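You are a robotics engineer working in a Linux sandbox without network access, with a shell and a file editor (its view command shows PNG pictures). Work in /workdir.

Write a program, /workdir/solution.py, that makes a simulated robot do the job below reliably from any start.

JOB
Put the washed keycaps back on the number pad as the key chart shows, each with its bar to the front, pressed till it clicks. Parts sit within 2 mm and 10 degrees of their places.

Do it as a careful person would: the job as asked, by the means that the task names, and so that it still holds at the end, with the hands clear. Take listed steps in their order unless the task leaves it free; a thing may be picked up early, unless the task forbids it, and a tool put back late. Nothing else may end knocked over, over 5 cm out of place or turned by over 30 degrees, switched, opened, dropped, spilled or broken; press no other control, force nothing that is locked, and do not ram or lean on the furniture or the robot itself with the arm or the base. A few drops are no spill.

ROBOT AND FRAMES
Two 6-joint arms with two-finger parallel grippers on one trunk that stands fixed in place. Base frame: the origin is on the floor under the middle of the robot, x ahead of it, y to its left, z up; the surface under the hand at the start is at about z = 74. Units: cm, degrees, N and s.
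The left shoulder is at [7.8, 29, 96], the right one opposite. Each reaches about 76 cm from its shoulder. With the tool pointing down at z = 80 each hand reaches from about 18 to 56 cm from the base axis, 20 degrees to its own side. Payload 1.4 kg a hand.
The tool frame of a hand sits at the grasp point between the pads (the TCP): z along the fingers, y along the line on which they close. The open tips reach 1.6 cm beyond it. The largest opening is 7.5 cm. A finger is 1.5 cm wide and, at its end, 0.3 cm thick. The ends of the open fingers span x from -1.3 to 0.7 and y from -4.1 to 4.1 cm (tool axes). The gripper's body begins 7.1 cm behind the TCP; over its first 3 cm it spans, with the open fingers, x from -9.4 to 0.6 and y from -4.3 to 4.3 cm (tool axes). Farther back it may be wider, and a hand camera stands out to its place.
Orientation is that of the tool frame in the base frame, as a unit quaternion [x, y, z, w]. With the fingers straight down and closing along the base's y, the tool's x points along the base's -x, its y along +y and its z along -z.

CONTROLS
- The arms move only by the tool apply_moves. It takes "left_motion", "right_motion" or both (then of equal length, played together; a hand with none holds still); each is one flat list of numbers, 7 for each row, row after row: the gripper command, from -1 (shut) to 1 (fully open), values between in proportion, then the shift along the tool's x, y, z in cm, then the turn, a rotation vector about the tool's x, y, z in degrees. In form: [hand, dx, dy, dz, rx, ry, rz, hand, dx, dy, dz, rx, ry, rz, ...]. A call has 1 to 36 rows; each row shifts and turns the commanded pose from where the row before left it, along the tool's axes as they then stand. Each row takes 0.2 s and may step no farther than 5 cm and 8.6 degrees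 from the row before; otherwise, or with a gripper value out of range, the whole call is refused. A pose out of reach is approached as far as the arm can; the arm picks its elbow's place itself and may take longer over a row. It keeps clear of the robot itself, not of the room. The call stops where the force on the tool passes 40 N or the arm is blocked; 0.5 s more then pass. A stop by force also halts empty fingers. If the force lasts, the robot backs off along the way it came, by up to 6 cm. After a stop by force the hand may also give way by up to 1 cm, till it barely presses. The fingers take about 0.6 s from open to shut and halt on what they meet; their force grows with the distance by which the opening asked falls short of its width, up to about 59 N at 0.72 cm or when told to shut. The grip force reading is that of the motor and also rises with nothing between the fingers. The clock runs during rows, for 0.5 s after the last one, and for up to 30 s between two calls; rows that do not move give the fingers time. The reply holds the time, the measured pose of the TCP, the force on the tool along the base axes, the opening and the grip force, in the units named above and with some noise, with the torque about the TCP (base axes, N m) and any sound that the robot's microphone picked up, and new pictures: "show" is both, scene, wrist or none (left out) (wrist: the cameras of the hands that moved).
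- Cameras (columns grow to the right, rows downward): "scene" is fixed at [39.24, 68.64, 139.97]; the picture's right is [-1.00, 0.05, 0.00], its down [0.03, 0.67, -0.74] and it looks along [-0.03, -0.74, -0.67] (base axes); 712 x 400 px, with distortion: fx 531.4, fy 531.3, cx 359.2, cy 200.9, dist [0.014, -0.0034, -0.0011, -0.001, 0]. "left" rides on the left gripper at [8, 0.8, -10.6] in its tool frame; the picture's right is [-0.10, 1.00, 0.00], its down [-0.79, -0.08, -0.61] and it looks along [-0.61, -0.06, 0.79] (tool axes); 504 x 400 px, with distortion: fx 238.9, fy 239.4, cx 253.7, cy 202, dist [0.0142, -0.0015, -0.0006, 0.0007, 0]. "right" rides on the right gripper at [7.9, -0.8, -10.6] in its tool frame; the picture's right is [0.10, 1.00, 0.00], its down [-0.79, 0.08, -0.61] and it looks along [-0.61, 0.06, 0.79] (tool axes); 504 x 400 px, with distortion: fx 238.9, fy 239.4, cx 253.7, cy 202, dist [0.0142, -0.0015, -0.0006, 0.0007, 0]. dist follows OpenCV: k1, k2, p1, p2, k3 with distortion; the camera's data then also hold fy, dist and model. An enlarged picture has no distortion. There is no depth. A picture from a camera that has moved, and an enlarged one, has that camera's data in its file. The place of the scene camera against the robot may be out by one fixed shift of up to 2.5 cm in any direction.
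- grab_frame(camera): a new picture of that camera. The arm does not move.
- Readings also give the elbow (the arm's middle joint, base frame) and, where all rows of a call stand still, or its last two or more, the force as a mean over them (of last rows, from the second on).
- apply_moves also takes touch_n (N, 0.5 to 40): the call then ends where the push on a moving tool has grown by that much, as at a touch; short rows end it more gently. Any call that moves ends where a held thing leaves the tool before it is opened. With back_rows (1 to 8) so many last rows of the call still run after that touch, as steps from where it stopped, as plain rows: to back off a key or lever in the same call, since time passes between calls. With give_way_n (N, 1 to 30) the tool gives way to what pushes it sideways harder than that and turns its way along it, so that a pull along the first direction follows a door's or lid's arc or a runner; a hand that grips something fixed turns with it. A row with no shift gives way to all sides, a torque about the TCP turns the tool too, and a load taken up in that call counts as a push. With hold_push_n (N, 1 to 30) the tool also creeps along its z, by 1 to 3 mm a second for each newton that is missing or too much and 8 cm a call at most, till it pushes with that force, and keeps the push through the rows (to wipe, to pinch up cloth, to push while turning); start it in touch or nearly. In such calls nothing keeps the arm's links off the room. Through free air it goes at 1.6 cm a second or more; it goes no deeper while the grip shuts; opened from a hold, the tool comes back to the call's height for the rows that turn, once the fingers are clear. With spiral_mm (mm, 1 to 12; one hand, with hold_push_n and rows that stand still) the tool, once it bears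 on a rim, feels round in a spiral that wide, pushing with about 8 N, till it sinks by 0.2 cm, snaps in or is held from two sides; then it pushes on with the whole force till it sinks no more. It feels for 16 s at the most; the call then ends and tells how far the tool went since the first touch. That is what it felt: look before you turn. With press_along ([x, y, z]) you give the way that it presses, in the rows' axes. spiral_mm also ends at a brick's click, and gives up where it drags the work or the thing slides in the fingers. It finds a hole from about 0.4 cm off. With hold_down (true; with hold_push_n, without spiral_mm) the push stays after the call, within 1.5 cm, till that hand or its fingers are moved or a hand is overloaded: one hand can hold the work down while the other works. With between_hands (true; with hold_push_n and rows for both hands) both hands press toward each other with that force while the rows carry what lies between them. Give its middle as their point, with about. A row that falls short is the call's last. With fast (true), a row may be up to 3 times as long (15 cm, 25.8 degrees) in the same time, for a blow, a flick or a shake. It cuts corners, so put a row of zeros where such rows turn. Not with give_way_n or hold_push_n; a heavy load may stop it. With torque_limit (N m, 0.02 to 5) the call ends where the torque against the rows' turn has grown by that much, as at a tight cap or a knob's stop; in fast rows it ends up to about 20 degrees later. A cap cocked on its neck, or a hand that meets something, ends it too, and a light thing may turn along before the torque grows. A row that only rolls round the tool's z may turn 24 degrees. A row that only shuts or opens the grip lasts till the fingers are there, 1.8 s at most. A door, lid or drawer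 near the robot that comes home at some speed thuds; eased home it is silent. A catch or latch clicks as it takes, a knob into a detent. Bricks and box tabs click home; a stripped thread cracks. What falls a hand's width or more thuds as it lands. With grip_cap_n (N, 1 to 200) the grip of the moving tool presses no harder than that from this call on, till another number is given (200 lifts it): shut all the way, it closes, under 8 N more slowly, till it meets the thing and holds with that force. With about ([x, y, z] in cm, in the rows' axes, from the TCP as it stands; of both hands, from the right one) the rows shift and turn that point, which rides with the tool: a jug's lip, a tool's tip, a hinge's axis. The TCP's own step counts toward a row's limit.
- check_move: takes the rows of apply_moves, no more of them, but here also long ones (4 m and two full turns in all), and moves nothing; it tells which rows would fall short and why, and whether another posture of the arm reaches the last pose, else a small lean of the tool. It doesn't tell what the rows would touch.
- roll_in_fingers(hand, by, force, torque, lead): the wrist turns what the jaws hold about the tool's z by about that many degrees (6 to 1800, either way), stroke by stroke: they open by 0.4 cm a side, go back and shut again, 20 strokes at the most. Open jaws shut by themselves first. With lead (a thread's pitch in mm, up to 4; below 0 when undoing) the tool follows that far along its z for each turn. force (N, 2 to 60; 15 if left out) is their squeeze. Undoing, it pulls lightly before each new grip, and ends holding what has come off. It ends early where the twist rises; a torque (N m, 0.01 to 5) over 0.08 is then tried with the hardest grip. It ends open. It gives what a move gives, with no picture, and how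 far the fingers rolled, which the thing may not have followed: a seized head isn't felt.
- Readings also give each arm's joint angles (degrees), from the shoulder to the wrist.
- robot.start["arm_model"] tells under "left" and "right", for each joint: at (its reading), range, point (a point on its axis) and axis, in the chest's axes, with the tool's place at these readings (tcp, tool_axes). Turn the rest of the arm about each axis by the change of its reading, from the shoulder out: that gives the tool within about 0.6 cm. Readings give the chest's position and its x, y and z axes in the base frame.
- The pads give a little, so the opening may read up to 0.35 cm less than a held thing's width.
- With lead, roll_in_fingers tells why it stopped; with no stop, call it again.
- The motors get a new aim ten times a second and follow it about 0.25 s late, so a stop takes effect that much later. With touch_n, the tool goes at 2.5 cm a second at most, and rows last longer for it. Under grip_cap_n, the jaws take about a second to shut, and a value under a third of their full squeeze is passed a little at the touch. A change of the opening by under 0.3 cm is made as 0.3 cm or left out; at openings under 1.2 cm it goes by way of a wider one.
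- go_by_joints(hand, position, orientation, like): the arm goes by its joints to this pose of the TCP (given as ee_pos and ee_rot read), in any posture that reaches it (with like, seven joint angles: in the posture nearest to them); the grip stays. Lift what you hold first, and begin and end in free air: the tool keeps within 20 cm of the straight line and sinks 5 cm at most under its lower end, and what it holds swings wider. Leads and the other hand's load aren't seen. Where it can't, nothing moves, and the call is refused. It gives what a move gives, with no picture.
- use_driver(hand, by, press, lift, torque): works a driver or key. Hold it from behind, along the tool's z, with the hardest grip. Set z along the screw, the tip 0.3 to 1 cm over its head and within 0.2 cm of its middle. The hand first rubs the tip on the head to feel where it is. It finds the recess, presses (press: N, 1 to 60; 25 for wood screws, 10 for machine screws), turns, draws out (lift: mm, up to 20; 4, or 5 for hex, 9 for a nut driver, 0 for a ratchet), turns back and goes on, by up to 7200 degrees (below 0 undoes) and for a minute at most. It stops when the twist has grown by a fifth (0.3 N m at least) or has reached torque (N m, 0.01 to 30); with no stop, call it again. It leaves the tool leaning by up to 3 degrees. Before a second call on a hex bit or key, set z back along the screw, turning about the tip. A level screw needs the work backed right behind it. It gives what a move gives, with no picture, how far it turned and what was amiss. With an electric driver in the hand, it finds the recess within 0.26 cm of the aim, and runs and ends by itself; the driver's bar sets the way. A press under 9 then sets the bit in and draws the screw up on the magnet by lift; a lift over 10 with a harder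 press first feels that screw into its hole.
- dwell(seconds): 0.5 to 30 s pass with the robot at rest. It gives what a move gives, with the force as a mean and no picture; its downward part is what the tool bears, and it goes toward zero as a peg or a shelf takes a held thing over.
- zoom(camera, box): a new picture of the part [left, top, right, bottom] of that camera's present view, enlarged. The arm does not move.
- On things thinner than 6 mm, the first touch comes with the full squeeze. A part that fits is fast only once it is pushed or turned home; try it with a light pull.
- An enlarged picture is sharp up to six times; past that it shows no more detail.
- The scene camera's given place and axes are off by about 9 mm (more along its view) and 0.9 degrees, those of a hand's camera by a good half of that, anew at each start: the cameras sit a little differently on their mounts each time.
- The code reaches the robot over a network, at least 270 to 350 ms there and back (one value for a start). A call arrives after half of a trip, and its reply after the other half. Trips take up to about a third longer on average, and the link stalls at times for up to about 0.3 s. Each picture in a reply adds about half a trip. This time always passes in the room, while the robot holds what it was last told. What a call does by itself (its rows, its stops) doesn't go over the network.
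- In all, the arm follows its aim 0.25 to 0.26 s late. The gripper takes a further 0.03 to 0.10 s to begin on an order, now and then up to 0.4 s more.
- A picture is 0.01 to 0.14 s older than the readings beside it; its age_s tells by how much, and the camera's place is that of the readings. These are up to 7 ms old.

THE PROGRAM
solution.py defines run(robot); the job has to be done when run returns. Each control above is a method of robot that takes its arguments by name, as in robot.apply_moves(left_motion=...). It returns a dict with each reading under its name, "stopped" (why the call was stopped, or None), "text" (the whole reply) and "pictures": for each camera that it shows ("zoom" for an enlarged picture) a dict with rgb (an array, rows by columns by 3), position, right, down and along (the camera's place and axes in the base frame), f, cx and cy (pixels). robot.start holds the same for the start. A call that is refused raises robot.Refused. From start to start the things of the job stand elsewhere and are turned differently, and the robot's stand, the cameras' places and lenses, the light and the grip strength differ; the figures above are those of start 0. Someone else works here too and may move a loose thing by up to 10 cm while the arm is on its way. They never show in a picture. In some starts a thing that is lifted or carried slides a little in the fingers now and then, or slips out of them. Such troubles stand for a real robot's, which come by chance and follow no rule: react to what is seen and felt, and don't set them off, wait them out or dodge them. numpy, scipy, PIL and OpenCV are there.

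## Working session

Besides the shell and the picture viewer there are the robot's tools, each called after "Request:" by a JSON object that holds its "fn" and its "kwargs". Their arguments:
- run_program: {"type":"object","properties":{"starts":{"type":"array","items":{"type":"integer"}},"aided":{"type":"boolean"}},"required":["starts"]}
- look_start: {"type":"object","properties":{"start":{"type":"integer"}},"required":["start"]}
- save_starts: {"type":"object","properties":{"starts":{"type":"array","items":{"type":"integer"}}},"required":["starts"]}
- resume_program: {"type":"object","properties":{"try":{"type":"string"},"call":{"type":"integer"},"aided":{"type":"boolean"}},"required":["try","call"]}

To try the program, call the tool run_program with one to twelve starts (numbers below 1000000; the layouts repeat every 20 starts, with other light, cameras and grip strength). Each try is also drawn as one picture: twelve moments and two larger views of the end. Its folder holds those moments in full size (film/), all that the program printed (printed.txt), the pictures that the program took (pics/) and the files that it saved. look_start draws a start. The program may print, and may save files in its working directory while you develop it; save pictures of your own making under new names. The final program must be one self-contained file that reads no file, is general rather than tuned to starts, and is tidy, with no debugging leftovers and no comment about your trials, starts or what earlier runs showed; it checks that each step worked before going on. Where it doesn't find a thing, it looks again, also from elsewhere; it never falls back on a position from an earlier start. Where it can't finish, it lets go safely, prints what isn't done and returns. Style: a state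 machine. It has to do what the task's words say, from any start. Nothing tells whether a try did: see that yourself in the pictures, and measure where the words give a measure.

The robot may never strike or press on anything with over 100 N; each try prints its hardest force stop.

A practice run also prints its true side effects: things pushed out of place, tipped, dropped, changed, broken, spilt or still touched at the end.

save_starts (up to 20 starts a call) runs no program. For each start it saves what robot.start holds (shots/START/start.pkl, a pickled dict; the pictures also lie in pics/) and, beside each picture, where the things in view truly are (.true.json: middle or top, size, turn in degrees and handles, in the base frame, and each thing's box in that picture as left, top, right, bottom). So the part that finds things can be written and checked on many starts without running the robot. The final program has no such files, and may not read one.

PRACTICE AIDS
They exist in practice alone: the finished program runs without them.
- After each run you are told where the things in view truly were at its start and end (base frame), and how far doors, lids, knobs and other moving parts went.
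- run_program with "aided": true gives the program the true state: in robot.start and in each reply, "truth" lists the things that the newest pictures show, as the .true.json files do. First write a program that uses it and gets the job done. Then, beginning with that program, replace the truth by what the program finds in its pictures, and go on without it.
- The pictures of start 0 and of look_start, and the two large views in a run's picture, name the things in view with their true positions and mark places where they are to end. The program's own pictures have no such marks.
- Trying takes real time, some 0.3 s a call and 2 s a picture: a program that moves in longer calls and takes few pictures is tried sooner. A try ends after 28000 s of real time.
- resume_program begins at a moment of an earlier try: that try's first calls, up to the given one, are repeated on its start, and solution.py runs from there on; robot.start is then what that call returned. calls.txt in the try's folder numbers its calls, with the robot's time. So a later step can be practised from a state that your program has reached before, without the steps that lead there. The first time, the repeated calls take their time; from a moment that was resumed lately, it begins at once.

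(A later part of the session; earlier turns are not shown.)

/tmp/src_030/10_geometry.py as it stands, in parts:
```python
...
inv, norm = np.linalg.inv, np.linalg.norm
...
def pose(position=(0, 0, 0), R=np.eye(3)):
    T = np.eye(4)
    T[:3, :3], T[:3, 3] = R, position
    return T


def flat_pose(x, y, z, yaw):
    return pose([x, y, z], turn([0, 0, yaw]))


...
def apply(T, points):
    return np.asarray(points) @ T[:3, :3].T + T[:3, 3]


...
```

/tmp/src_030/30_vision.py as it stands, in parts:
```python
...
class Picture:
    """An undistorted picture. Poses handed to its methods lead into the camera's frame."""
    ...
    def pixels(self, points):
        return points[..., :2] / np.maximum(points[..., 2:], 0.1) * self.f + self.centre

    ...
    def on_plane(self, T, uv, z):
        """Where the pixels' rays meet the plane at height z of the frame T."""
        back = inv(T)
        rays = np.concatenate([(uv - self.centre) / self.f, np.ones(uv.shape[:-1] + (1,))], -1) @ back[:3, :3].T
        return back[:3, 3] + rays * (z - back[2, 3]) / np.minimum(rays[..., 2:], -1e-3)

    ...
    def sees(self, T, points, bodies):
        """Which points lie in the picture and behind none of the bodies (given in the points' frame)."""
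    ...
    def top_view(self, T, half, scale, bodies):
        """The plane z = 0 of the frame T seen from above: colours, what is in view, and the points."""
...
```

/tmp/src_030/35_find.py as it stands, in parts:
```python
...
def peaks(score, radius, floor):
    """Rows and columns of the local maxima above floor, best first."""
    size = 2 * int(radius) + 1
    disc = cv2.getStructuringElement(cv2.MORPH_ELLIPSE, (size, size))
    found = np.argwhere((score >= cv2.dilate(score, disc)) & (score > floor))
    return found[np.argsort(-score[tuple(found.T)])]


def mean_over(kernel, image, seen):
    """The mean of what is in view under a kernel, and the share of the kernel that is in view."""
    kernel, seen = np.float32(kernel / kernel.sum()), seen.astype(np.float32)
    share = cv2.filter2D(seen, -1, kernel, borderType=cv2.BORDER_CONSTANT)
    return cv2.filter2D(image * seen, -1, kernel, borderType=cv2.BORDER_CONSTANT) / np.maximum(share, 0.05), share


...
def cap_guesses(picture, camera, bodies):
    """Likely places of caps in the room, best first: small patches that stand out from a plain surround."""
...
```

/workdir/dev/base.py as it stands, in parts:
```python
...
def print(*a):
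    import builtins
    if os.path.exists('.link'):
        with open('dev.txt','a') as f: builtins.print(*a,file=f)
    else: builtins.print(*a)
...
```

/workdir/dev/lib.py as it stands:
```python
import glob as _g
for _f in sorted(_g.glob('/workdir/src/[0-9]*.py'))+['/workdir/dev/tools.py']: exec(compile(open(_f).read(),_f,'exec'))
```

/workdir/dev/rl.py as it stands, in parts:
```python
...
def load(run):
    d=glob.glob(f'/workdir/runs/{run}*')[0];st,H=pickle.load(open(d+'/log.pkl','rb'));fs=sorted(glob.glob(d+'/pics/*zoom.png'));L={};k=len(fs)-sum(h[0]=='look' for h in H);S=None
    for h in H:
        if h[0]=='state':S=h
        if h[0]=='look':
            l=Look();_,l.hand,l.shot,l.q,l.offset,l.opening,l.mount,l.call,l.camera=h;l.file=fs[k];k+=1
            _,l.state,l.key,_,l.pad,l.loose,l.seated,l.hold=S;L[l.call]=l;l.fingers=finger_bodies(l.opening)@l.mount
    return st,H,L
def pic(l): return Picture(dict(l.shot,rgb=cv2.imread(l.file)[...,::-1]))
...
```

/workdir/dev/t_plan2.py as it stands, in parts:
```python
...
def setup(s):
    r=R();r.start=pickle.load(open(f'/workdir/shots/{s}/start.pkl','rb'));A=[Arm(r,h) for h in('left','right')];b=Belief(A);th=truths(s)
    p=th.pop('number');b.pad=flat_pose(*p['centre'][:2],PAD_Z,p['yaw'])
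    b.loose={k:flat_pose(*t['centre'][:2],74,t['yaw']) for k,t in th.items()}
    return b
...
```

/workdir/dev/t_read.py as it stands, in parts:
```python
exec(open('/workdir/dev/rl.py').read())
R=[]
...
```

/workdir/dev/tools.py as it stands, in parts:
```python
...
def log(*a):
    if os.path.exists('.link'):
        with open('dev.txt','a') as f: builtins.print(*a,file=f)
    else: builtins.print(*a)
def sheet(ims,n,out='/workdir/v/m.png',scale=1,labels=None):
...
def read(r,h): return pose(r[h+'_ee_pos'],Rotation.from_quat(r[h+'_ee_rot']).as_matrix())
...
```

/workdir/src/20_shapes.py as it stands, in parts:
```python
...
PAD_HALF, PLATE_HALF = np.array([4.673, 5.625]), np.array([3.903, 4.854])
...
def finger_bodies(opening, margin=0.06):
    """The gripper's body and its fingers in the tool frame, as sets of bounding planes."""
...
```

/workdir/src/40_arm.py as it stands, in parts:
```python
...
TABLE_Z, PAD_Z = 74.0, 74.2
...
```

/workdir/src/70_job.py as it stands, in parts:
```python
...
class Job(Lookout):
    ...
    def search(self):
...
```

```bash
cd /workdir; python3 dev/summ.py -q 036; grep -n "two\|SEARCH" runs/036_start16/dev.txt | head -80
```

```text
== 036_start1
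 POOR cap fit 0.5945945945945946
69 minus l15 g g g g(0.15,-0.00) h0.02 I(0.19,-0.12,1.73) I(0.01,0.02,1.58) P22
89 star l0 g h-0.01 LEFT !Dropped [53.57  9.11 78.68] <LOST@98> S f46 f23 f45 S
103 star l30R149[52.2,9.7,77.0] pad0.84 f28 g g
111 star r-25R102[35.8,7.1,74.9] f65 g
120 star l15 !Replan 90 [ 0.75 -0.98 -0.01]
232 five l5 g !Regrip 1.53 g h-0.05 I(0.01,-0.01,1.60) P22
271 two r30 g g h0.09 <PUT_ASIDE@284>
325 dot l5 g h0.07 I(0.10,-0.18,1.76) I(-0.02,0.32,2.56) I(0.13,-0.28,1.86) I(0.02,0.03,1.63) P26
353 zero l5 g h-0.11 I(0.03,-0.02,1.61) P26 END 369 542
== 036_start16
89 star r15 g !Regrip 1.54 g h0.02 I(0.03,0.02,1.59) P17
138 eight l30 g h-0.08 I(0.15,-0.24,1.81) <PUT_ASIDE@151>
168 seven r20 !Replan 1 [-0.83 -1.45 -0.01]
183 six r5 !Replan 1 [-0.55 -1.44 -0.02]
198 five r5 !Replan 1 [-0.87 -1.41 -0.  ]
211 four r40R f59 !Replan 2 [-0.35 -1.59 -0.02]
247 one r15 f62 !Replan 1 [-0.62 -1.51 -0.06]
287 dot l20 !Replan 1 [-0.62 -1.55 -0.07]
302 zero r30 g h-0.12 heldshare0.79 I(0.01,0.05,1.62) P26 <LOST@316> S S S S
328 plus r5 g g h0.05 I(0.03,-0.07,1.68) P26 <LOST@341> S f20 f26 S f27 S !Report {'not on the pad': ['two'], 'on the pad, but no click was heard': [], 'clicked, but not seen in place afterwards': []} END 353 538
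== 036_start202
50 minus l30 g h0.12 I(-0.03,-0.27,1.79) <PUT_ASIDE@61>
104 lock r30 !Replan 2 [ 1.55  1.33 -0.05]
117 nine r20 g h0.06 I(-0.17,-0.14,1.73) I(0.38,0.16,1.84) I(-0.01,0.06,1.60) P17
132 eight l15 g g !Regrip 1.56 g h-0.12 I(0.02,-0.00,1.58) P22
180 six r15 f58 !Replan 4 [ 1.78  1.8  -0.05]
193 five r20 !Replan 3 [ 1.63  1.25 -0.03]
221 three l15 <LOST@223> S f55 S
238 two r15 !Replan 2 [ 1.16  1.6  -0.04]
253 one r20 f58 !Replan 3 [ 1.76  1.98 -0.08]
266 enter l10 f108 !Replan 3 [-0.34  1.6  -0.05]
292 zero r10 g h0.04 I(0.02,0.02,1.59) P26 END 308 455
== 036_start303
41 minus l25 g h0.16 I(0.26,0.07,1.81) I(0.02,0.07,1.59) blk P32!NOCLICK
61 minus PUSH k k k P22
240 one r30 g g h-0.11 I(-0.03,-0.30,1.84) I(-0.26,0.14,1.80) I(-0.07,0.01,1.59) blk P26
288 zero r30 g h-0.15 I(-0.10,0.02,1.60) P26 END 302 463
10:  read seven 0.97 two 0.73
14:  read one 0.94 two 0.71
37:33 SEARCH None 29
49:42 SEARCH None 34
57:49 SEARCH None 38
61:56 SEARCH None 43
64:60 SEARCH None 46
65:62 SEARCH None 47
71:70 SEARCH None 53
73:73 SEARCH None 55
77:78 SEARCH None 58
319:  read seven 0.96 two 0.75
326:  read seven 0.97 two 0.75
702:316 SEARCH plus 427
716:321 SEARCH plus 458
719:324 SEARCH plus 471
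724:328 SEARCH plus 475
762:341 LOST two 496
763:341 SEARCH two 496
780:347 SEARCH two 523
783:350 SEARCH two 527
784:350 CHOOSE two 527
787:350 CHOOSE two 527
790:350 CHOOSE two 527
793:350 CHOOSE two 528
796:350 CHOOSE two 528
799:350 CHOOSE two 528
802:350 CHOOSE two 529
805:350 CHOOSE two 529
808:350 CHOOSE two 529
811:350 CHOOSE two 530
814:350 CHOOSE two 530
817:350 CHOOSE two 530
820:350 CHOOSE two 531
823:350 CHOOSE two 531
826:350 CHOOSE two 531
829:350 CHOOSE two 532
830:350 INSPECT two 532
849:352 FINISH two 535
850:  !Report {'not on the pad': ['two'], 'on the pad, but no click was heard': [], 'clicked, but not seen in place afterwards': []}
```

View /workdir/runs/036_start16/film.png

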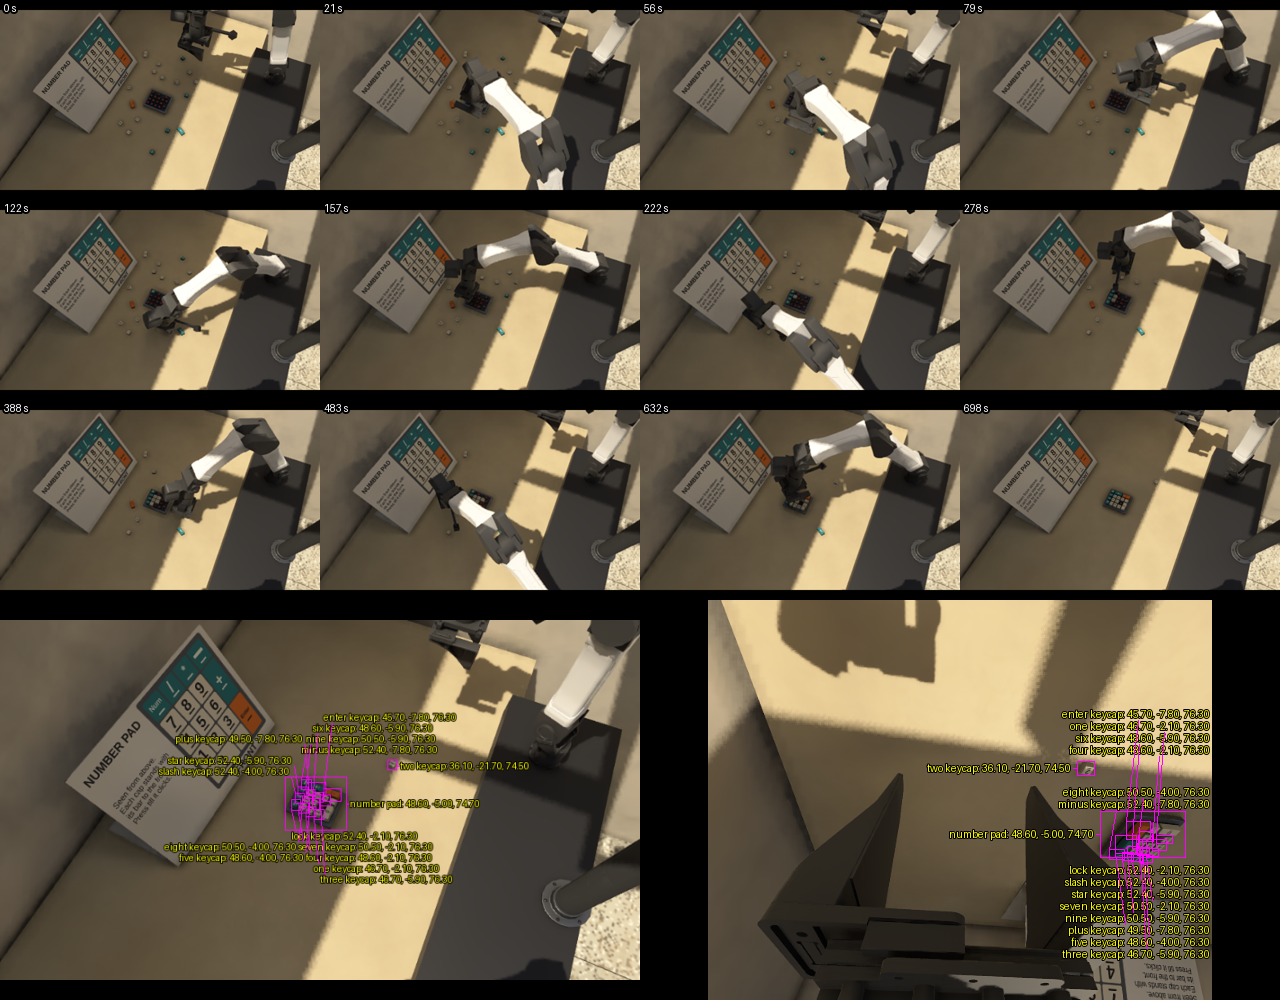

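```bash
cd /workdir; sed -n 1,85p runs/036_start16/dev.txt; echo ...; sed -n 700,792p runs/036_start16/dev.txt; cat dev/rl.py
```

```text
0 CALIBRATE None 0
mount left [ 0.93  0.03 -1.01  0.11  0.19  0.05] 1.0
mount right [-0.01  0.28 -0.47 -0.21  0.41  0.35] 0.9090909090909091
6 FIND_PAD None 4
  spot_pad [47.8  -3.67 73.3 ] -92 0.99
    PAD MOVED [ 2.2   8.67  0.9  -0.43 -3.85 92.08]
    pad miss [ 0.    0.    0.9  -2.75 -2.12  0.  ] offset [ 0.26 -1.55  2.   -3.5  -0.84 -0.69]
  read dot 0.92 four 0.61
    cap dot [55.25 13.84 73.97] -99 miss [ 0.07 -0.08  0.05]
  read seven 0.97 two 0.73
    cap seven [ 52.35 -17.43  73.97] 97 miss [ 0.1  -0.    0.14]
  read six 0.94 nine 0.89
    cap six [ 44.83 -17.65  74.01] -59 miss [-0.03  0.01 -0.02]
  read one 0.94 two 0.71
    cap one [ 57.26 -19.    74.01] -67 miss [-0.02 -0.02 -0.01]
  read five 0.95 six 0.85
    cap five [ 56.97 -24.04  73.99] -76 miss [0.03 0.05 0.17]
  read four 0.95 six 0.67
    cap four [64.82 -6.29 73.99] -62 miss [ 0.02 -0.71 -0.12]
  read enter 0.92 dot 0.84
    cap enter [59.74  0.94 74.  ] 42 miss [ 0.01  0.11 -0.18]
  read three 0.97 eight 0.87
    cap three [54.21  6.93 74.02] -94 miss [-0.04 -0.68  0.03]
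  read dot 0.72 eight 0.65
  read eight 0.94 six 0.87
    cap eight [60.45 11.27 73.99] -103 miss [ 0.01 -0.02  0.09]
  read dot 0.61 star 0.55
  spot_pad [49.02 -3.4  74.85] -90 0.99
    pad miss [ 0.11 -1.57 -0.65 -2.16  2.36 -1.46] offset [-1.02  2.25 -2.9   3.57  0.31 -0.13]
  read minus 0.98 lock 0.83
    cap minus [41.41 17.63 74.  ] -102 miss [ 0.01 -0.41  0.64]
  read eight 0.94 six 0.87
    cap eight [59.69 11.4  73.99] -102 miss [ 0.03 -0.12  0.47]
  read dot 0.75 three 0.67
  read dot 0.64 star 0.55
  read dot 0.68 eight 0.51
33 SEARCH None 29
  read star 0.96 dot 0.69
    cap star [39.21  6.   74.01] -86 miss [-0.14 -0.54  0.15]
  read slash 0.95 plus 0.68
    cap slash [ 46.79 -32.4   74.  ] -112 miss [-0.03  0.42  0.28]
  read nine 0.93 six 0.9
    cap nine [ 40.65 -25.62  74.05] -109 miss [-0.09  0.75  0.17]
  read lock 0.92 minus 0.76
    cap lock [ 37.47 -13.4   74.03] -90 miss [-0.05 -0.39  0.25]
  read dot 0.65 star 0.47
  read dot 0.6 star 0.45
  read dot 0.6 slash 0.44
42 SEARCH None 34
  read enter 0.91 dot 0.83
    cap enter [59.54  0.33 73.92] 42 miss [0.43 0.17 0.44]
  read zero 0.94 nine 0.85
    cap zero [ 65.39 -27.72  74.03] -75 miss [-0.12  0.01  0.59]
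  read dot 0.61 eight 0.52
  read eight 0.71 nine 0.69
  read eight 0.67 nine 0.65
49 SEARCH None 38
  read dot 0.65 star 0.55
  read plus 0.69 star 0.67
  read dot 0.56 slash 0.41
56 SEARCH None 43
  read eight 0.68 nine 0.68
  read eight 0.69 nine 0.67
60 SEARCH None 46
62 SEARCH None 47
  read three 0.93 eight 0.83
    cap three [53.57  6.46 73.92] -94 miss [0.3  0.   0.29]
  read three 0.67 nine 0.66
  read dot 0.67 one 0.62
  read dot 0.65 star 0.55
70 SEARCH None 53
  read dot 0.63 eight 0.56
73 SEARCH None 55
  read slash 0.68 minus 0.61
  read slash 0.69 dot 0.6
  read dot 0.6 star 0.45
78 SEARCH None 58
78 CHOOSE None 58
  seating cost 37.9
78 APPROACH minus 59
  plan right tilt 30  0 [41.41 17.63 74.  ]
  read minus 0.97 lock 0.84
    cap minus [40.78 17.98 74.01] -103 miss [-0.28 -2.61  0.29]
80 GRASP minus 62
    landed [ 0.08 -0.07 -0.06  0.12  0.09 -0.1 ] [-1  1  1 -1 -1 -1] [-0.08  0.07  0.1 ]
...
316 CHOOSE zero 427
316 LOST plus 427
316 SEARCH plus 427
  pad 0.99
    pad miss [-0.1   0.03  0.02  0.12  0.09  0.18] offset [-2.08  0.45 -0.05  2.94 -0.06  1.02]
  read dot 0.63 star 0.54
  fallen -91 (array([75.09, -3.38, 74.56]), 179)
  fallen 6 (array([41.59, -3.67, 74.38]), 102)
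  fallen -23 (array([50.78, -3.84, 76.93]), 1)
  fallen -91 (array([52.97, -3.92, 75.52]), 0)
  fallen 5 (array([40.64, -5.31, 75.65]), 102)
  fallen 1 (array([50.22, -9.13, 77.89]), 127)
  fallen -23 (array([52.81, -4.59, 75.92]), 0)
  fallen 8 (array([41.52, -8.76, 74.75]), 102)
  fallen -19 (array([50.36, -9.2 , 77.55]), 68)
  fallen -25 (array([51.75, -9.4 , 76.37]), 0)
321 SEARCH plus 458
  read dot 0.62 star 0.55
  fallen -91 (array([74.3 , -2.83, 74.68]), 0)
324 SEARCH plus 471
  pad 0.99
    pad miss [ 0.03 -0.15 -0.   -0.36 -0.17  0.03] offset [-2.11  0.45 -0.04  2.98 -0.26  1.02]
  read plus 0.96 slash 0.69
    cap plus [33.9   3.34 74.01] -125 miss [-0.02 -0.3   0.03]
328 SEARCH plus 475
328 CHOOSE plus 475
  seating cost 10.6
328 APPROACH plus 476
  plan right tilt 5  0 [33.9   3.34 74.  ]
  read plus 0.96 slash 0.72
    cap plus [33.61  3.29 74.  ] -125 miss [0.02 0.75 0.33]
330 GRASP plus 478
    landed [-0.06  0.08  0.19 -0.45  0.18  0.14] [-1  1  1 -1 -1 -1] [ 0.03  0.05 -0.12]
  follow 1.0
    cap plus [33.7   3.25 74.04] -126 miss [-0.08  0.41  0.02]
  at grasp [-0.05  0.01 -0.22]
    landed [-0.03  0.06  0.   -0.28  0.2  -0.08] [-1  1  1 -1 -1 -1] [ 0.03  0.1  -0.03]
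  follow 1.0
    cap plus [33.65  3.25 74.05] -125 miss [-0.1  -0.05  0.21]
  at grasp [ 0.06 -0.01 -0.09]
  shut 1.5
335 CARRY plus 483
  grip 0.72 [0.   0.06] 39
336 INSERT plus 486
  held [-0.   -0.01  0.05  0.57 -0.47 -0.25] 1.0 1.5
  pad 0.99
    pad miss [ 0.05  0.06  0.11  0.3  -0.23 -0.09] offset [-2.12  0.48 -0.13  2.88 -0.04  0.98]
  grip 0.67 [0.01 0.08] 38
    landed [-0.13  0.3  -0.08 -0.15  0.04 -0.12] [-1  1  1 -1 -1 -1] [ 0.06 -0.09 -0.22]
338 INSERT plus 490
  held [ 0.   -0.11  0.16  0.32 -0.4  -0.6 ] 1.0 1.5
  pad 1.0
    pad miss [-0.01  0.1   0.16  0.39 -0.09 -0.24] offset [-2.12  0.34 -0.1   2.85  0.09  0.96]
  grip 0.56 [0.   0.18] 38
  INSERT [ 0.03 -0.07  1.68 -0.36  0.44 -0.61]
339 PRESS plus 490
   TEXT 340 ['heard: snap']
  PRESS 26 True
340 RELEASE plus 494
341 FREE plus 496
  rose 1.67
341 CHOOSE plus 496
341 LOST two 496
341 SEARCH two 496
  pad 1.0
    pad miss [-0.11 -0.13 -0.22 -0.03  0.36 -0.12] offset [-2.21  0.29  0.36  2.73  0.15  0.99]
  read dot 0.62 star 0.54
  fallen 20 (array([74.09, -2.85, 75.22]), 27)
  fallen 8 (array([42.14, -3.96, 74.71]), 102)
  fallen 4 (array([48.78, -3.73, 76.98]), 0)
  fallen 0 
  fallen 6 (array([44.53, -7.15, 76.35]), 0)
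  fallen 2 (array([48.23, -3.78, 77.07]), 102)
  fallen 26 (array([50.17, -5.6 , 76.81]), 5)
  fallen 8 (array([42.2 , -8.88, 74.87]), 102)
  fallen 2 (array([ 49.61, -10.45,  77.73]), 101)
  fallen -1 (array([54.52, -9.25, 75.69]), 53)
  pad 1.0
    pad miss [-0.   -0.01 -0.05  0.06  0.   -0.03] offset [-2.22  0.3   0.4   2.69  0.16  0.99]
  fallen 5 (array([50.18, -5.67, 77.06]), 0)
347 SEARCH two 523
  read dot 0.63 star 0.55
  fallen 27 (array([76.5 , -0.22, 75.26]), 97)
350 SEARCH two 527
350 CHOOSE two 527
  seating cost 85.0
  regrasp cost inf
350 CHOOSE two 527
  seating cost 85.0
  regrasp cost inf
350 CHOOSE two 527
  seating cost 85.0
  regrasp cost inf
exec(open('/workdir/dev/lib.py').read())
import json,sys
class Look:pass
def load(run):
    d=glob.glob(f'/workdir/runs/{run}*')[0];st,H=pickle.load(open(d+'/log.pkl','rb'));fs=sorted(glob.glob(d+'/pics/*zoom.png'));L={};k=len(fs)-sum(h[0]=='look' for h in H);S=None
    for h in H:
        if h[0]=='state':S=h
        if h[0]=='look':
            l=Look();_,l.hand,l.shot,l.q,l.offset,l.opening,l.mount,l.call,l.camera=h;l.file=fs[k];k+=1
            _,l.state,l.key,_,l.pad,l.loose,l.seated,l.hold=S;L[l.call]=l;l.fingers=finger_bodies(l.opening)@l.mount
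    return st,H,L
def pic(l): return Picture(dict(l.shot,rgb=cv2.imread(l.file)[...,::-1]))
def show_fit(p,T,marks,s=2,im=None,gain=1.3):
    if im is None: im=cv2.resize(np.clip(p.rgb*gain,0,255).astype(np.uint8),None,fx=s,fy=s,interpolation=cv2.INTER_CUBIC)
    uv,n=p.normals(T,marks);m,st,_=p.edges(uv,n,marks[:,6].astype(int),2.)
    ok=(np.abs(m)<1)&(st>6);draw(p,T,marks[ok],(0,255,0),im,s);draw(p,T,marks[~ok&(st>6)],(255,255,0),im,s);draw(p,T,marks[st<=6],(0,255,255),im,s);return im
LAST=[None]
_fit=Picture.fit
def _f(self,T,marks_at,*a,**k):
    r=_fit(self,T,marks_at,*a,**k);LAST[0]=marks_at;return r
Picture.fit=_f
```

```bash
cd /workdir; cat > /tmp/a.py <<'E'
exec(open('/workdir/dev/rl.py').read())
st,H,L=load('036_start16')
ims=[];lab=[]
for c,l in L.items():
    if l.shot['f']<260:
        p=pic(l);P=apply(inv(l.camera),[36.1,-21.7,74.6]);uv=p.pixels(P[None])[0]
        if P[2]>0 and (uv>0).all() and (uv<p.size).all():
            g=cap_guesses(p,l.camera,finger_bodies(l.opening,.25)@l.mount)
            im=np.clip(p.rgb,0,255).astype(np.uint8).copy()
            for k,x in enumerate(g):
                u=p.pixels(apply(inv(l.camera),x)[None])[0];cv2.circle(im,tuple(int(a) for a in u),14,(0,255,0),1);cv2.putText(im,str(k),tuple(int(a)+10 for a in u),0,.4,(255,0,0))
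            cv2.circle(im,tuple(int(a) for a in uv),20,(255,0,255),1)
            ims.append(im);lab.append(c);print(c,p.size,l.shot['f'],norm(P))
sheet(ims,3,labels=lab,scale=.9)
E
python3 /tmp/a.py; cat dev/lib.py; cat dev/t_find2.py; cat src/30_vision.py
```

```text
35 [504 396] 238.8 28.754253735586143
75 [504 396] 238.8 33.84139009138051
import glob as _g
for _f in sorted(_g.glob('/workdir/src/[0-9]*.py'))+['/workdir/dev/tools.py']: exec(compile(open(_f).read(),_f,'exec'))
exec(open('/workdir/dev/lib.py').read())
import json
def truths(s):
    th={}
    for f in glob.glob(f'/workdir/shots/{s%20}/pics/*.true.json'):
        for t in json.load(open(f))['things']: th[t['name'].split()[0]]=t
    return th
ims=[]
for r,s in (('016_start100',0),('016_start109',9)):
    st,H,_=pickle.load(open(f'/workdir/runs/{r}/log.pkl','rb'));th=truths(s)
    for h in H[4:]:
        if h[0]!='look' or h[5]<5:continue
        _,hand,shot,q,off,op,mount=h;ch=Chain(st,hand);p=Picture(shot);cam=ch.tool(q)@mount;B=finger_bodies(op,.25)@mount
        if p.f<300:
            G=pad_guesses(p,cam,B);C=cap_guesses(p,cam,B);print(hand)
            t=time.time();T,sh,cov=catch_pad(p,inv(cam)@G[0],{},B);W=cam@T;print('  wide pad',W[:3,3],round(yaw_of(W)),round(lean_of(W),1),round(sh,2),round(time.time()-t,1))
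            fix=cam
            if sh>.7:fix=flat_pose(*th['number']['centre'][:2],74.2,th['number']['yaw'])@inv(T)
            C=cap_guesses(p,fix,B)
        elif p.f<500:
            if p.sees(inv(cam),G[0][None,:3,3],NONE:=np.zeros((0,6,4))).all():
                t=time.time();T,sh,cov=catch_pad(p,inv(cam)@G[0],{},B);W=cam@T;print('  tile pad',W[:3,3],round(yaw_of(W)),round(lean_of(W),1),round(sh,2),round(time.time()-t,1))
            for c in C[:0]:
                if not p.inside(p.pixels(apply(inv(fix),c)),25):continue
                t=time.time();R=read_print(p,fix,c);k=min(th,key=lambda k:norm(np.array(th[k]['centre'][:2])-c[:2]));d=norm(np.array(th[k]['centre'][:2])-c[:2])
                T,sh,cov=fit_cap(p,R[0][1],inv(fix)@R[0][2],B,[1,1,1,3,3,8],0)
                print('      ',k if d<2.5 else '-',th[k]['yaw'],[(b,round(float(a),2),round(yaw_of(T))) for a,b,T in R[:2]],round(sh,2),round(time.time()-t,1))


# ---------------------------------------------------------------- pictures

class Picture:
    """An undistorted picture. Poses handed to its methods lead into the camera's frame."""

    def __init__(self, shot):
        self.f, self.centre = shot['f'], np.array([shot['cx'], shot['cy']])
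        self.matrix = np.array([[self.f, 0, shot['cx']], [0, self.f, shot['cy']], [0, 0, 1]])
        rgb = np.ascontiguousarray(shot['rgb'])
        if shot.get('dist') is not None:
            lens = self.matrix.copy()
            lens[1, 1] = shot.get('fy', self.f)
            rgb = cv2.undistort(rgb, lens, np.array(shot['dist'], float), None, self.matrix)
        self.rgb = rgb.astype(np.float32)
        self.size = np.array(rgb.shape[1::-1])
        axes = np.array([shot['right'], shot['down'], shot['along']]).T
        self.place = pose(shot['position'], Rotation.from_matrix(axes).as_matrix())

    def pixels(self, points):
        return points[..., :2] / np.maximum(points[..., 2:], 0.1) * self.f + self.centre

    def inside(self, uv, border=0):
        return np.all((uv >= border) & (uv <= self.size - 1 - border), -1)

    def on_plane(self, T, uv, z):
        """Where the pixels' rays meet the plane at height z of the frame T."""
        back = inv(T)
        rays = np.concatenate([(uv - self.centre) / self.f, np.ones(uv.shape[:-1] + (1,))], -1) @ back[:3, :3].T
        return back[:3, 3] + rays * (z - back[2, 3]) / np.minimum(rays[..., 2:], -1e-3)

    def colours(self, uv, image=None):
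        uv = uv.astype(np.float32)
        return cv2.remap(self.rgb if image is None else image, uv[..., 0], uv[..., 1], cv2.INTER_CUBIC,
                         borderMode=cv2.BORDER_REPLICATE)

    def outline(self, T, corners, step):
        """Marks along the silhouette of a convex thing."""
        uv = self.pixels(apply(T, corners)).astype(np.float32)
        return edge_marks(corners[cv2.convexHull(uv, clockwise=True, returnPoints=False)[:, 0]], ANY, step)

    def normals(self, T, marks):
        """The marks' pixels, and the directions in the picture that lead to their inner sides."""
        uv = self.pixels(apply(T, marks[:, :3]))
        along = self.pixels(apply(T, marks[:, :3] + 0.01 * marks[:, 3:6])) - uv
        return uv, along[:, ::-1] * [1, -1] / np.maximum(norm(along, axis=1), 1e-9)[:, None]

    def sees(self, T, points, bodies):
        """Which points lie in the picture and behind none of the bodies (given in the points' frame)."""
        seen = self.inside(self.pixels(apply(T, points)), 4)
        planes = np.asarray(bodies, np.float32).reshape(-1, 6, 4)
        here = planes[..., :3] @ points.T.astype(np.float32) + planes[..., 3:]
        change = (planes[..., :3] @ inv(T)[:3, 3] + planes[..., 3]).astype(np.float32)[..., None] - here
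        cross = -here / np.where(change == 0, 1e-9, change)
        enters, leaves = np.where(change < 0, cross, 0).max(1), np.where(change >= 0, cross, 1).min(1)
        return seen & ~(np.maximum(enters, 0) + 1e-4 < np.minimum(leaves, 1)).any(0)

    def visible(self, T, marks, bodies):
        return marks[self.sees(T, marks[:, :3], bodies)]

    def top_view(self, T, half, scale, bodies):
        """The plane z = 0 of the frame T seen from above: colours, what is in view, and the points."""
        x, y = (np.arange(-h * scale, h * scale + 0.5) / scale for h in np.broadcast_to(half, 2))
        points = np.dstack([*np.meshgrid(x, y), np.zeros((len(y), len(x)))])
        seen = self.sees(T, points.reshape(-1, 3), bodies @ T).reshape(points.shape[:2])
        excess = self.f / norm(T[:3, 3]) / scale
        smooth = cv2.GaussianBlur(self.rgb, (0, 0), 0.4 * excess) if excess > 1.5 else self.rgb
        return np.maximum(self.colours(self.pixels(apply(T, points)), smooth), 0), seen, points

    def edges(self, uv, normals, kinds, reach):
        """Offset along each normal to the best edge of its kind, its strength, and which side is the brighter."""
        at = np.arange(-reach - 2, reach + 2.01, 0.5)
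        line = uv[:, None] + at[:, None] * normals[:, None]
        profile = sum(self.colours(line + (k * normals[:, ::-1] * [1, -1])[:, None]) for k in (-1, 0, 1)) / 3
        slope = profile[:, 4:] - profile[:, :-4] + profile[:, 3:-1] - profile[:, 1:-3]
        s, at = contrast(slope, kinds), at[2:-2]
        peak = (s[:, 1:-1] >= s[:, :-2]) & (s[:, 1:-1] > s[:, 2:])
        rating = np.where(peak, s[:, 1:-1], 0) * np.exp(-0.5 * (at[1:-1] / (0.8 * reach)) ** 2)
        best, rows = rating.argmax(1) + 1, np.arange(len(uv))
        before, top, after = (s[rows, best + k] for k in (-1, 0, 1))
        fine = np.clip(0.5 * (before - after) / np.minimum(before - 2 * top + after, -1e-6), -1, 1)
        grey = profile.mean(2) + 10
        outer, inner = grey[rows, np.maximum(best - 2, 0)], grey[rows, np.minimum(best + 6, grey.shape[1] - 1)]
        return at[best] + 0.5 * fine, np.where(rating.max(1) > 0, top, 0), np.tanh(3 * (inner - outer) / (inner + outer))

    def slide(self, T, marks, reach):
        """The pose T shifted across the view by up to reach cm to where the marks suit the picture best."""
        if len(marks) < 10:
            return T
        depth = apply(T, marks[:, :3])[:, 2].mean()
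        step = max(1, int(round(0.035 * self.f / depth)))
        smooth = cv2.GaussianBlur(np.log(self.rgb + 20), (0, 0), 0.6 * step + 0.3)
        gx, gy = (cv2.Sobel(smooth, -1, *d, scale=step / 4) for d in ((1, 0), (0, 1)))
        marks = marks[np.linspace(0, len(marks) - 1, min(len(marks), 260)).astype(int)]
        uv, normals = self.normals(T, marks)
        count = int(reach * self.f / depth / step) + 1
        span = np.arange(-count, count + 1) * step
        score = np.zeros((len(span), len(span)))
        for (u, v), n, kind in zip(np.round(uv).astype(int), normals.astype(np.float32), marks[:, 6].astype(int)):
            window = np.ix_(np.clip(v + span, 0, self.size[1] - 1), np.clip(u + span, 0, self.size[0] - 1))
            slope = (gx[window] * n[0] + gy[window] * n[1]).reshape(1, -1, 3)
            score += np.clip(contrast(slope, np.array([kind])), -0.25, 0.25).reshape(score.shape) * (0.5 if kind == ANY else 1)
        row, column = np.unravel_index(score.argmax(), score.shape)
        return shifted(T, np.array([span[column], span[row], 0]) * depth / self.f)

    def fit(self, T, marks_at, prior, spread, reach=0.15):
        """Refine a pose on the picture's edges. Gives the pose, the share of marks met and the covariance."""
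        weight = np.diag(1.0 / np.square(spread))
        share, hessian, marks = 0.0, weight, None
        for k, part in enumerate((1, 0.8, 0.6, 0.4, 0.25, 0, 0, 0)):
            if k in (0, 4):
                marks = marks_at(T)
            if len(marks) < 10:
                return T, 0.0, inv(weight)
            uv, normals = self.normals(T, marks)
            X, kinds = apply(T, marks[:, :3]), marks[:, 6].astype(int)
            pixels = max(2.0, np.ceil(part * reach * self.f / X[:, 2].mean()))
            miss, strength, brighter = self.edges(uv, normals, kinds, pixels)
            pull = np.c_[normals, -(normals * X[:, :2]).sum(1) / X[:, 2]] * self.f / X[:, 2:] @ T[:3, :3]
            J = np.c_[pull, np.radians(np.cross(marks[:, :3], pull)), -brighter]
            sure = np.clip((strength - 4) / 16, 0, 1)
            step = np.zeros(7)
            for _ in range(3):
                w = sure / (1 + np.square((miss - J @ step) / max(0.6, pixels / 4))) ** 2 / 0.5 ** 2
                hessian = J.T @ (J * w[:, None]) + np.pad(weight, (0, 1)) + np.diag([0] * 6 + [20])
                step = np.linalg.solve(hessian, J.T @ (w * miss) + np.r_[weight @ twist_of(inv(T) @ prior), 0])
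            T = T @ twist(step)
            met = (np.abs(miss - J @ step) < 1.0) & (strength > 6)
            share = met[kinds != ANY].mean() if np.sum(kinds != ANY) >= 10 else met.mean()
        return T, share, inv(hessian)[:6, :6]

    def match(self, guess, marks_at, spread, search):
        """Slide and fit in turn for as long as that helps."""
        best = guess, 0.0, np.diag(np.square(spread))
        for reach in (search, 0.35, 0.35):
            fit = self.fit(self.slide(best[0], marks_at(best[0]), reach), marks_at, guess, spread)
            gain, best = fit[1] - best[1], max(best, fit, key=lambda fit: fit[1])
            if gain < 0.03 or best[1] > 0.92:
                break
        return best


def contrast(slope, kinds):
    """Edge strength from colour slopes (marks by steps by 3): signed by kind, or of any sign and hue."""
    grey = slope.mean(2)
    either = np.sqrt(grey ** 2 + 6 * np.square(slope - grey[..., None]).mean(2))
    return np.where((kinds == ANY)[:, None], either, np.einsum('nkc,nc->nk', slope, CHANNEL[kinds]))


def cap_marks(picture, key, others, T, printed=True):
    """What shows of a cap at T. others: bodies in the camera's frame that may hide parts of it."""
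    eye, hollow = inv(T)[:3, 3], hollow_marks(key)
    marks = [picture.outline(T, cap_corners(key), 0.06), hollow[hollow_in_view(key, hollow, eye)]]
    if printed and eye[2] > 0.3 * norm(eye):
        marks.append(legend_marks(key))
    return picture.visible(T, np.vstack(marks), others @ T)


def fit_cap(picture, key, guess, others, spread, search):
    return picture.match(guess, partial(cap_marks, picture, key, others), spread, search)


def fit_pad(picture, guess, seated, others, spread, search):
    """Fit the pad near a guess. seated: the caps on it, with their poses in its frame."""
    bare = [pose(SPOT[key]) for key in CHART if key not in seated]
    own = np.array([body @ inv(T) for T in bare for body in SWITCH_BODIES]
                   + [cap_body(key) @ inv(T) for key, T in seated.items()])
    tops = np.array([cap_body(key, -0.01) @ inv(T) for key, T in seated.items()]).reshape(-1, 6, 4)
    fixed = np.vstack([PLATE_MARKS] + [moved_marks(T, SWITCH_MARKS) for T in bare])
    prints = np.vstack([np.zeros((0, 7))] + [moved_marks(T, legend_marks(key)[::2]) for key, T in seated.items()])

    def marks_at(T):
        low = np.vstack([fixed, picture.outline(T, PAD_CORNERS, 0.2)])
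        return np.vstack([picture.visible(T, low, np.vstack([own, others @ T])),
                          picture.visible(T, prints, np.vstack([tops, others @ T]))])

    best, last = picture.match(guess, marks_at, spread, search), 0.3
    while last < best[1] < 0.92:  # the rows of switches look alike, so try the neighbouring ones
        T, last = best[0], best[1] + 0.02
        for step in ((PITCH, 0, 0), (-PITCH, 0, 0), (0, PITCH, 0), (0, -PITCH, 0)):
            best = max(best, picture.match(T @ pose(step), marks_at, spread, 0.2), key=lambda fit: fit[1])
    return best
```

View /workdir/v/m.png

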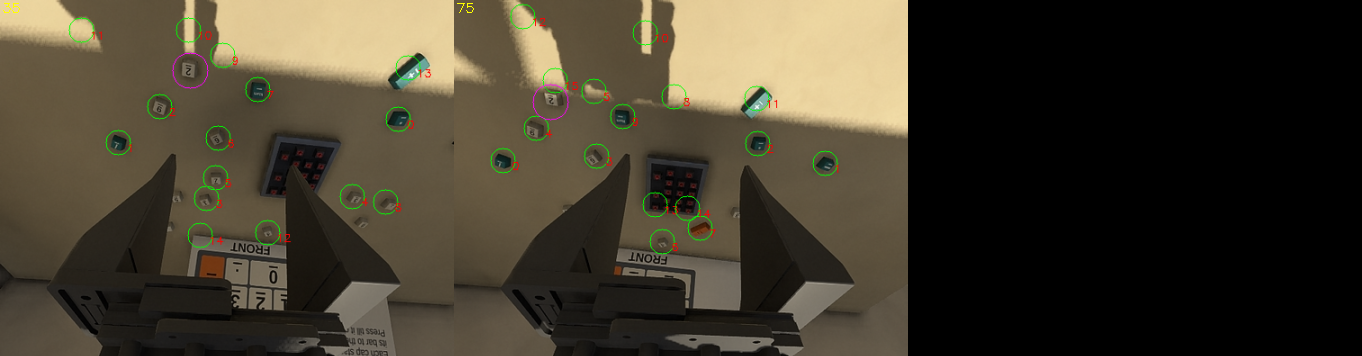

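```bash
cd /workdir; ls runs | tr '\n' ' '; cat > dev/mkwide.py <<'E'
exec(open('/workdir/dev/rl.py').read())
import re
out=[]
for d in sorted(glob.glob('/workdir/runs/0[2-9]*')):
    r=os.path.basename(d)
    if not os.path.exists(d+'/log.pkl') or 'start' not in r:continue
    try:st,H,L=load(r)
    except Exception as e:print(r,'skip',type(e));continue
    s=int(re.search(r'start(\d+)',r)[1])
    # caps as the run itself came to know them at first sight
    first={}
    for h in H:
        if h[0]=='state':
            for k,T in h[5].items():first.setdefault(k,T[:3,3])
    th={}
    for f in glob.glob(f'/workdir/shots/{s%20}/pics/*.true.json'):
        for t in json.load(open(f))['things']: th[t['name'].split()[0]]=np.array(t['centre'])
    pad=th.pop('number');n=0
    for k,v in th.items():first.setdefault(k,v)
    for c,l in L.items():
        if l.shot['f']<260 and l.key is None and l.state=='SEARCH':
            out.append((r,c,l.file,l.shot,l.camera,finger_bodies(l.opening,.25)@l.mount,first,l.pad));n+=1
    print(r,n,len(first))
pickle.dump(out,open('/tmp/wide.pkl','wb'))
E
python3 dev/mkwide.py
```

```text
002_start0 003_start13 004_start0 005_start0 006_start20 007_start20 008_start0 009_start20 010_start20 011_start20 012_start20 013_start20 014_start20 015_start20 016_start100 016_start109 017_start24 018_start24 019_start24 020_start24 021_start24 022_start24 023_start24 024_start24 025_start24 026_start24 027_start20 027_start25 028_start25 029_start25 030_start25 031_start0 031_start24 032_start41 032_start46 033_start46 034_start46 035_start46 036_start1 036_start16 036_start202 036_start303 020_start24 0 15
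021_start24 0 15
022_start24 0 15
023_start24 0 15
024_start24 0 15
025_start24 0 15
026_start24 0 15
027_start20 8 17
027_start25 3 17
028_start25 0 15
029_start25 0 15
030_start25 0 15
031_start0 8 17
031_start24 5 17
032_start41 4 17
032_start46 4 17
033_start46 skip <class 'TypeError'>
034_start46 skip <class 'TypeError'>
035_start46 skip <class 'TypeError'>
036_start1 8 17
036_start16 8 17
036_start202 3 17
036_start303 1 17
```

```bash
cd /workdir; cat > dev/t_wide.py <<'E'
exec(open('/workdir/dev/rl.py').read())
W=pickle.load(open('/tmp/wide.pkl','rb'));D=[]
for r,c,f,shot,cam,B,first,pad in W:
    p=Picture(dict(shot,rgb=cv2.imread(f)[...,::-1]))
    P=np.array([[*v[:2],74.6] for v in first.values()]);Q=apply(inv(cam),P)
    ok=np.all([p.sees(inv(cam),P+d,B@inv(cam)) for d in ([1.5,0,0],[-1.5,0,0],[0,1.5,0],[0,-1.5,0])],0)&(norm(Q,axis=1)<45)
    D.append((f'{r}:{c}',p,cam,B,p.pixels(Q),2.6*p.f/norm(Q,axis=1),ok,list(first),pad))
for s in range(20):
    st=pickle.load(open(f'/workdir/shots/{s}/start.pkl','rb'))
    for hand in('left','right'):
        p=Picture(st['pictures'][hand]);tj=json.load(open(glob.glob(f'/workdir/shots/{s}/pics/*{hand}.true.json')[0]))['things']
        pad=[t for f in glob.glob(f'/workdir/shots/{s}/pics/*.true.json') for t in json.load(open(f))['things'] if t['name'].startswith('number')][0]
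        tj=[t for t in tj if 'keycap' in t['name']]
        if not tj:continue
        uv=np.array([[(t['box'][0]+t['box'][2])/2,(t['box'][1]+t['box'][3])/2] for t in tj]);P=np.array([t['centre'] for t in tj])
        cam=p.place;B=finger_bodies(7.5,.6)@inv(read(st,hand))@cam;d=norm(P-cam[:3,3],axis=1)
        X=apply(cam,p.on_plane(np.eye(4),uv,0)*0+np.c_[(uv-p.centre)/p.f,np.ones(len(uv))]*apply(inv(cam),P)[:,2:])
        ok=np.all([p.sees(inv(cam),X+e,B@inv(cam)) for e in ([1.5,0,0],[-1.5,0,0],[0,1.5,0],[0,-1.5,0])],0)&(d<45)
        D.append((f's{s}{hand}',p,cam,B,uv,2*p.f/d,ok,[t['name'].split()[0] for t in tj],flat_pose(*pad['centre'][:2],74.2,pad['yaw'])))
def test(fn,show=False):
    tot=0;hist=Counter();bad=[];t=time.time();nf=0
    for name,p,cam,B,uv,rad,ok,keys,pad in D:
        G=[g for g in fn(p,cam,B) if (np.abs(apply(inv(pad),g)[:2])-PAD_HALF).max()>1.5]
        U=p.pixels(apply(inv(cam),np.array(G).reshape(-1,3)));near=norm(U[:,None]-uv,axis=2)<rad
        false=np.cumsum(~near.any(1));nf+=(~near.any(1)).sum()
        for k in np.flatnonzero(ok):
            i=np.flatnonzero(near[:,k]);n=min(false[i[0]],6) if len(i) else 99;hist[int(n)]+=1
            if n>2:bad.append((name,keys[k],int(n),p,U,uv[k]))
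    print(sorted(hist.items()),'false',nf,'views',len(D),round(time.time()-t,1),[b[:3] for b in bad][:14])
    if show and bad:
        ims=[]
        for name,k,n,p,U,u in bad[:9]:
            im=np.clip(p.rgb,0,255).astype(np.uint8).copy();cv2.circle(im,tuple(int(a) for a in u),20,(255,0,255),1)
            for j,v in enumerate(U):cv2.circle(im,tuple(int(a) for a in v),12,(0,255,0),1);cv2.putText(im,str(j),tuple(int(a)+9 for a in v),0,.4,(255,0,0))
            ims.append(im)
        sheet(ims,3,labels=[b[:3] for b in bad],scale=.85)
def new(picture, camera, bodies, sig=.5, blur=.6, k=2., floor=.004, col=0):
    area, scale = pose([48, 5, TABLE_Z + 0.6]), 8
    colours, seen, points = picture.top_view(inv(camera) @ area, [30, 50], scale, bodies)
    level = cv2.GaussianBlur(np.log(colours + 15), (0, 0), blur)
    seen = cv2.erode(np.uint8(seen), np.ones((5, 5)))
    gx, gy = (cv2.Sobel(level, -1, *d, scale=1/8) * seen[..., None] for d in ((1, 0), (0, 1)))
    xx, xy, yy = (cv2.GaussianBlur((a * b).mean(2), (0, 0), sig * scale) for a, b in ((gx, gx), (gx, gy), (gy, gy)))
    detail = np.sqrt(np.maximum((xx + yy) / 2 - np.hypot((xx - yy) / 2, xy), 0))
    radius = np.hypot(*np.meshgrid(*[np.arange(-4 * scale, 4 * scale + 1) / scale] * 2))
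    around, _ = mean_over((radius > 2.2) & (radius < 3.2), detail, seen)
    rating = detail / (around + k * floor)
    found = [tuple(at) for at in peaks(detail, 2.2 * scale, floor) if rating[tuple(at)] > 1]
    return [apply(area, points[at]) for at in sorted(found, key=lambda at: -rating[at])]
if __name__=='__main__':
    test(cap_guesses)
    test(new,True)
    for kw in(dict(sig=.35),dict(sig=.7),dict(k=1),dict(k=4),dict(blur=.3),dict(blur=1)):print(kw);test(partial(new,**kw))
E
python3 dev/t_wide.py
```

```text
Traceback (most recent call last):
  File "/workdir/dev/t_wide.py", line 15, in <module>
    uv=np.array([[(t['box'][0]+t['box'][2])/2,(t['box'][1]+t['box'][3])/2] for t in tj]);P=np.array([t['centre'] for t in tj])
                   ~^^^^^^^
KeyError: 'box'
```

```bash
cd /workdir; python3 -c "
import json,glob
f=glob.glob('shots/3/pics/*left.true.json')[0];j=json.load(open(f));print(j.keys());print(j['things'][:3])"
```

```text
dict_keys(['time_s', 'things'])
[{'name': 'number pad', 'centre': [49.1, -2.7, 74.7], 'size': [9.4, 11.3, 1.5], 'yaw': -171.0, 'tilt': 0, 'foot_top_z': [74.0, 75.5], 'box': [130, 178, 213, 225]}, {'name': 'lock keycap', 'centre': [51.7, -13.3, 74.5], 'size': [1.8, 1.8, 1.1], 'yaw': -93.0, 'tilt': 0, 'foot_top_z': [74.0, 75.1], 'box': [117, 217, 131, 227]}, {'name': 'slash keycap', 'centre': [34.2, -21.8, 74.5], 'size': [1.8, 1.8, 1.1], 'yaw': -39.0, 'tilt': 0, 'foot_top_z': [74.0, 75.1], 'box': [4, 131, 23, 148]}]
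```

```bash
cd /workdir; sed -i "s/tj=\[t for t in tj if 'keycap' in t\['name'\]\]/tj=[t for t in tj if 'keycap' in t['name'] and 'box' in t]/" dev/t_wide.py; python3 dev/t_wide.py
```

```text
[(0, 422), (1, 61), (2, 8), (3, 8), (4, 1), (5, 1), (99, 11)] false 204 views 92 8.6 [('027_start20:31', 'zero', 99), ('027_start20:40', 'four', 99), ('031_start0:42', 'four', 99), ('031_start0:53', 'enter', 99), ('032_start46:49', 'one', 99), ('036_start1:35', 'plus', 3), ('036_start1:72', 'zero', 99), ('036_start1:72', 'two', 99), ('036_start1:75', 'plus', 3), ('036_start16:35', 'plus', 3), ('036_start16:72', 'zero', 99), ('036_start16:72', 'two', 99), ('036_start16:75', 'plus', 3), ('s1left', 'eight', 3)]
[(0, 190), (1, 102), (2, 72), (3, 46), (4, 37), (5, 24), (6, 31), (99, 10)] false 936 views 92 16.8 [('027_start20:31', 'five', 3), ('027_start20:31', 'one', 3), ('027_start20:31', 'four', 6), ('027_start20:31', 'seven', 3), ('027_start20:31', 'zero', 4), ('027_start20:31', 'star', 3), ('027_start20:31', 'six', 6), ('027_start20:31', 'plus', 99), ('027_start20:31', 'lock', 3), ('027_start20:40', 'four', 5), ('027_start20:50', 'three', 4), ('027_start20:50', 'four', 4), ('027_start20:50', 'eight', 6), ('027_start20:54', 'three', 4)]
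{'sig': 0.35}
[(0, 185), (1, 120), (2, 59), (3, 40), (4, 38), (5, 26), (6, 30), (99, 14)] false 1111 views 92 17.5 [('027_start20:31', 'five', 3), ('027_start20:31', 'four', 6), ('027_start20:31', 'zero', 6), ('027_start20:31', 'star', 3), ('027_start20:31', 'six', 6), ('027_start20:31', 'plus', 99), ('027_start20:40', 'one', 3), ('027_start20:40', 'four', 4), ('027_start20:40', 'zero', 3), ('027_start20:50', 'three', 4), ('027_start20:50', 'four', 4), ('027_start20:50', 'eight', 6), ('027_start20:54', 'three', 5), ('027_start20:54', 'enter', 99)]
{'sig': 0.7}
[(0, 155), (1, 114), (2, 82), (3, 56), (4, 33), (5, 38), (6, 25), (99, 9)] false 756 views 92 18.6 [('027_start20:31', 'five', 3), ('027_start20:31', 'one', 3), ('027_start20:31', 'four', 6), ('027_start20:31', 'seven', 3), ('027_start20:31', 'zero', 5), ('027_start20:31', 'star', 3), ('027_start20:31', 'six', 5), ('027_start20:31', 'two', 3), ('027_start20:31', 'plus', 99), ('027_start20:31', 'lock', 3), ('027_start20:40', 'four', 6), ('027_start20:50', 'three', 5), ('027_start20:50', 'four', 4), ('027_start20:50', 'eight', 99)]
{'k': 1}
[(0, 199), (1, 105), (2, 65), (3, 41), (4, 37), (5, 34), (6, 21), (99, 10)] false 1088 views 92 19.3 [('027_start20:31', 'four', 4), ('027_start20:31', 'zero', 3), ('027_start20:31', 'star', 3), ('027_start20:31', 'six', 5), ('027_start20:31', 'plus', 99), ('027_start20:31', 'lock', 3), ('027_start20:40', 'four', 3), ('027_start20:50', 'three', 6), ('027_start20:50', 'four', 4), ('027_start20:50', 'eight', 6), ('027_start20:54', 'three', 4), ('027_start20:54', 'enter', 5), ('027_start20:54', 'four', 4), ('027_start20:63', 'eight', 6)]
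{'k': 4}
[(0, 188), (1, 95), (2, 65), (3, 45), (4, 32), (5, 32), (6, 45), (99, 10)] false 754 views 92 18.4 [('027_start20:31', 'five', 3), ('027_start20:31', 'one', 3), ('027_start20:31', 'four', 6), ('027_start20:31', 'seven', 3), ('027_start20:31', 'zero', 6), ('027_start20:31', 'star', 3), ('027_start20:31', 'six', 6), ('027_start20:31', 'plus', 99), ('027_start20:31', 'lock', 3), ('027_start20:40', 'one', 4), ('027_start20:40', 'four', 6), ('027_start20:40', 'zero', 3), ('027_start20:50', 'three', 4), ('027_start20:50', 'four', 4)]
{'blur': 0.3}
[(0, 219), (1, 107), (2, 74), (3, 51), (4, 20), (5, 12), (6, 18), (99, 11)] false 982 views 92 19.4 [('027_start20:31', 'five', 3), ('027_start20:31', 'four', 3), ('027_start20:31', 'zero', 3), ('027_start20:31', 'star', 3), ('027_start20:31', 'six', 3), ('027_start20:31', 'plus', 3), ('027_start20:31', 'lock', 3), ('027_start20:50', 'three', 4), ('027_start20:50', 'four', 4), ('027_start20:50', 'eight', 6), ('027_start20:54', 'three', 4), ('027_start20:54', 'enter', 6), ('027_start20:54', 'four', 4), ('027_start20:63', 'eight', 6)]
{'blur': 1}
[(0, 152), (1, 100), (2, 74), (3, 41), (4, 36), (5, 36), (6, 58), (99, 15)] false 920 views 92 19.0 [('027_start20:31', 'slash', 3), ('027_start20:31', 'five', 3), ('027_start20:31', 'one', 3), ('027_start20:31', 'four', 6), ('027_start20:31', 'seven', 3), ('027_start20:31', 'zero', 6), ('027_start20:31', 'star', 3), ('027_start20:31', 'six', 6), ('027_start20:31', 'two', 4), ('027_start20:31', 'plus', 99), ('027_start20:31', 'lock', 3), ('027_start20:40', 'five', 5), ('027_start20:40', 'one', 5), ('027_start20:40', 'four', 6)]
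```

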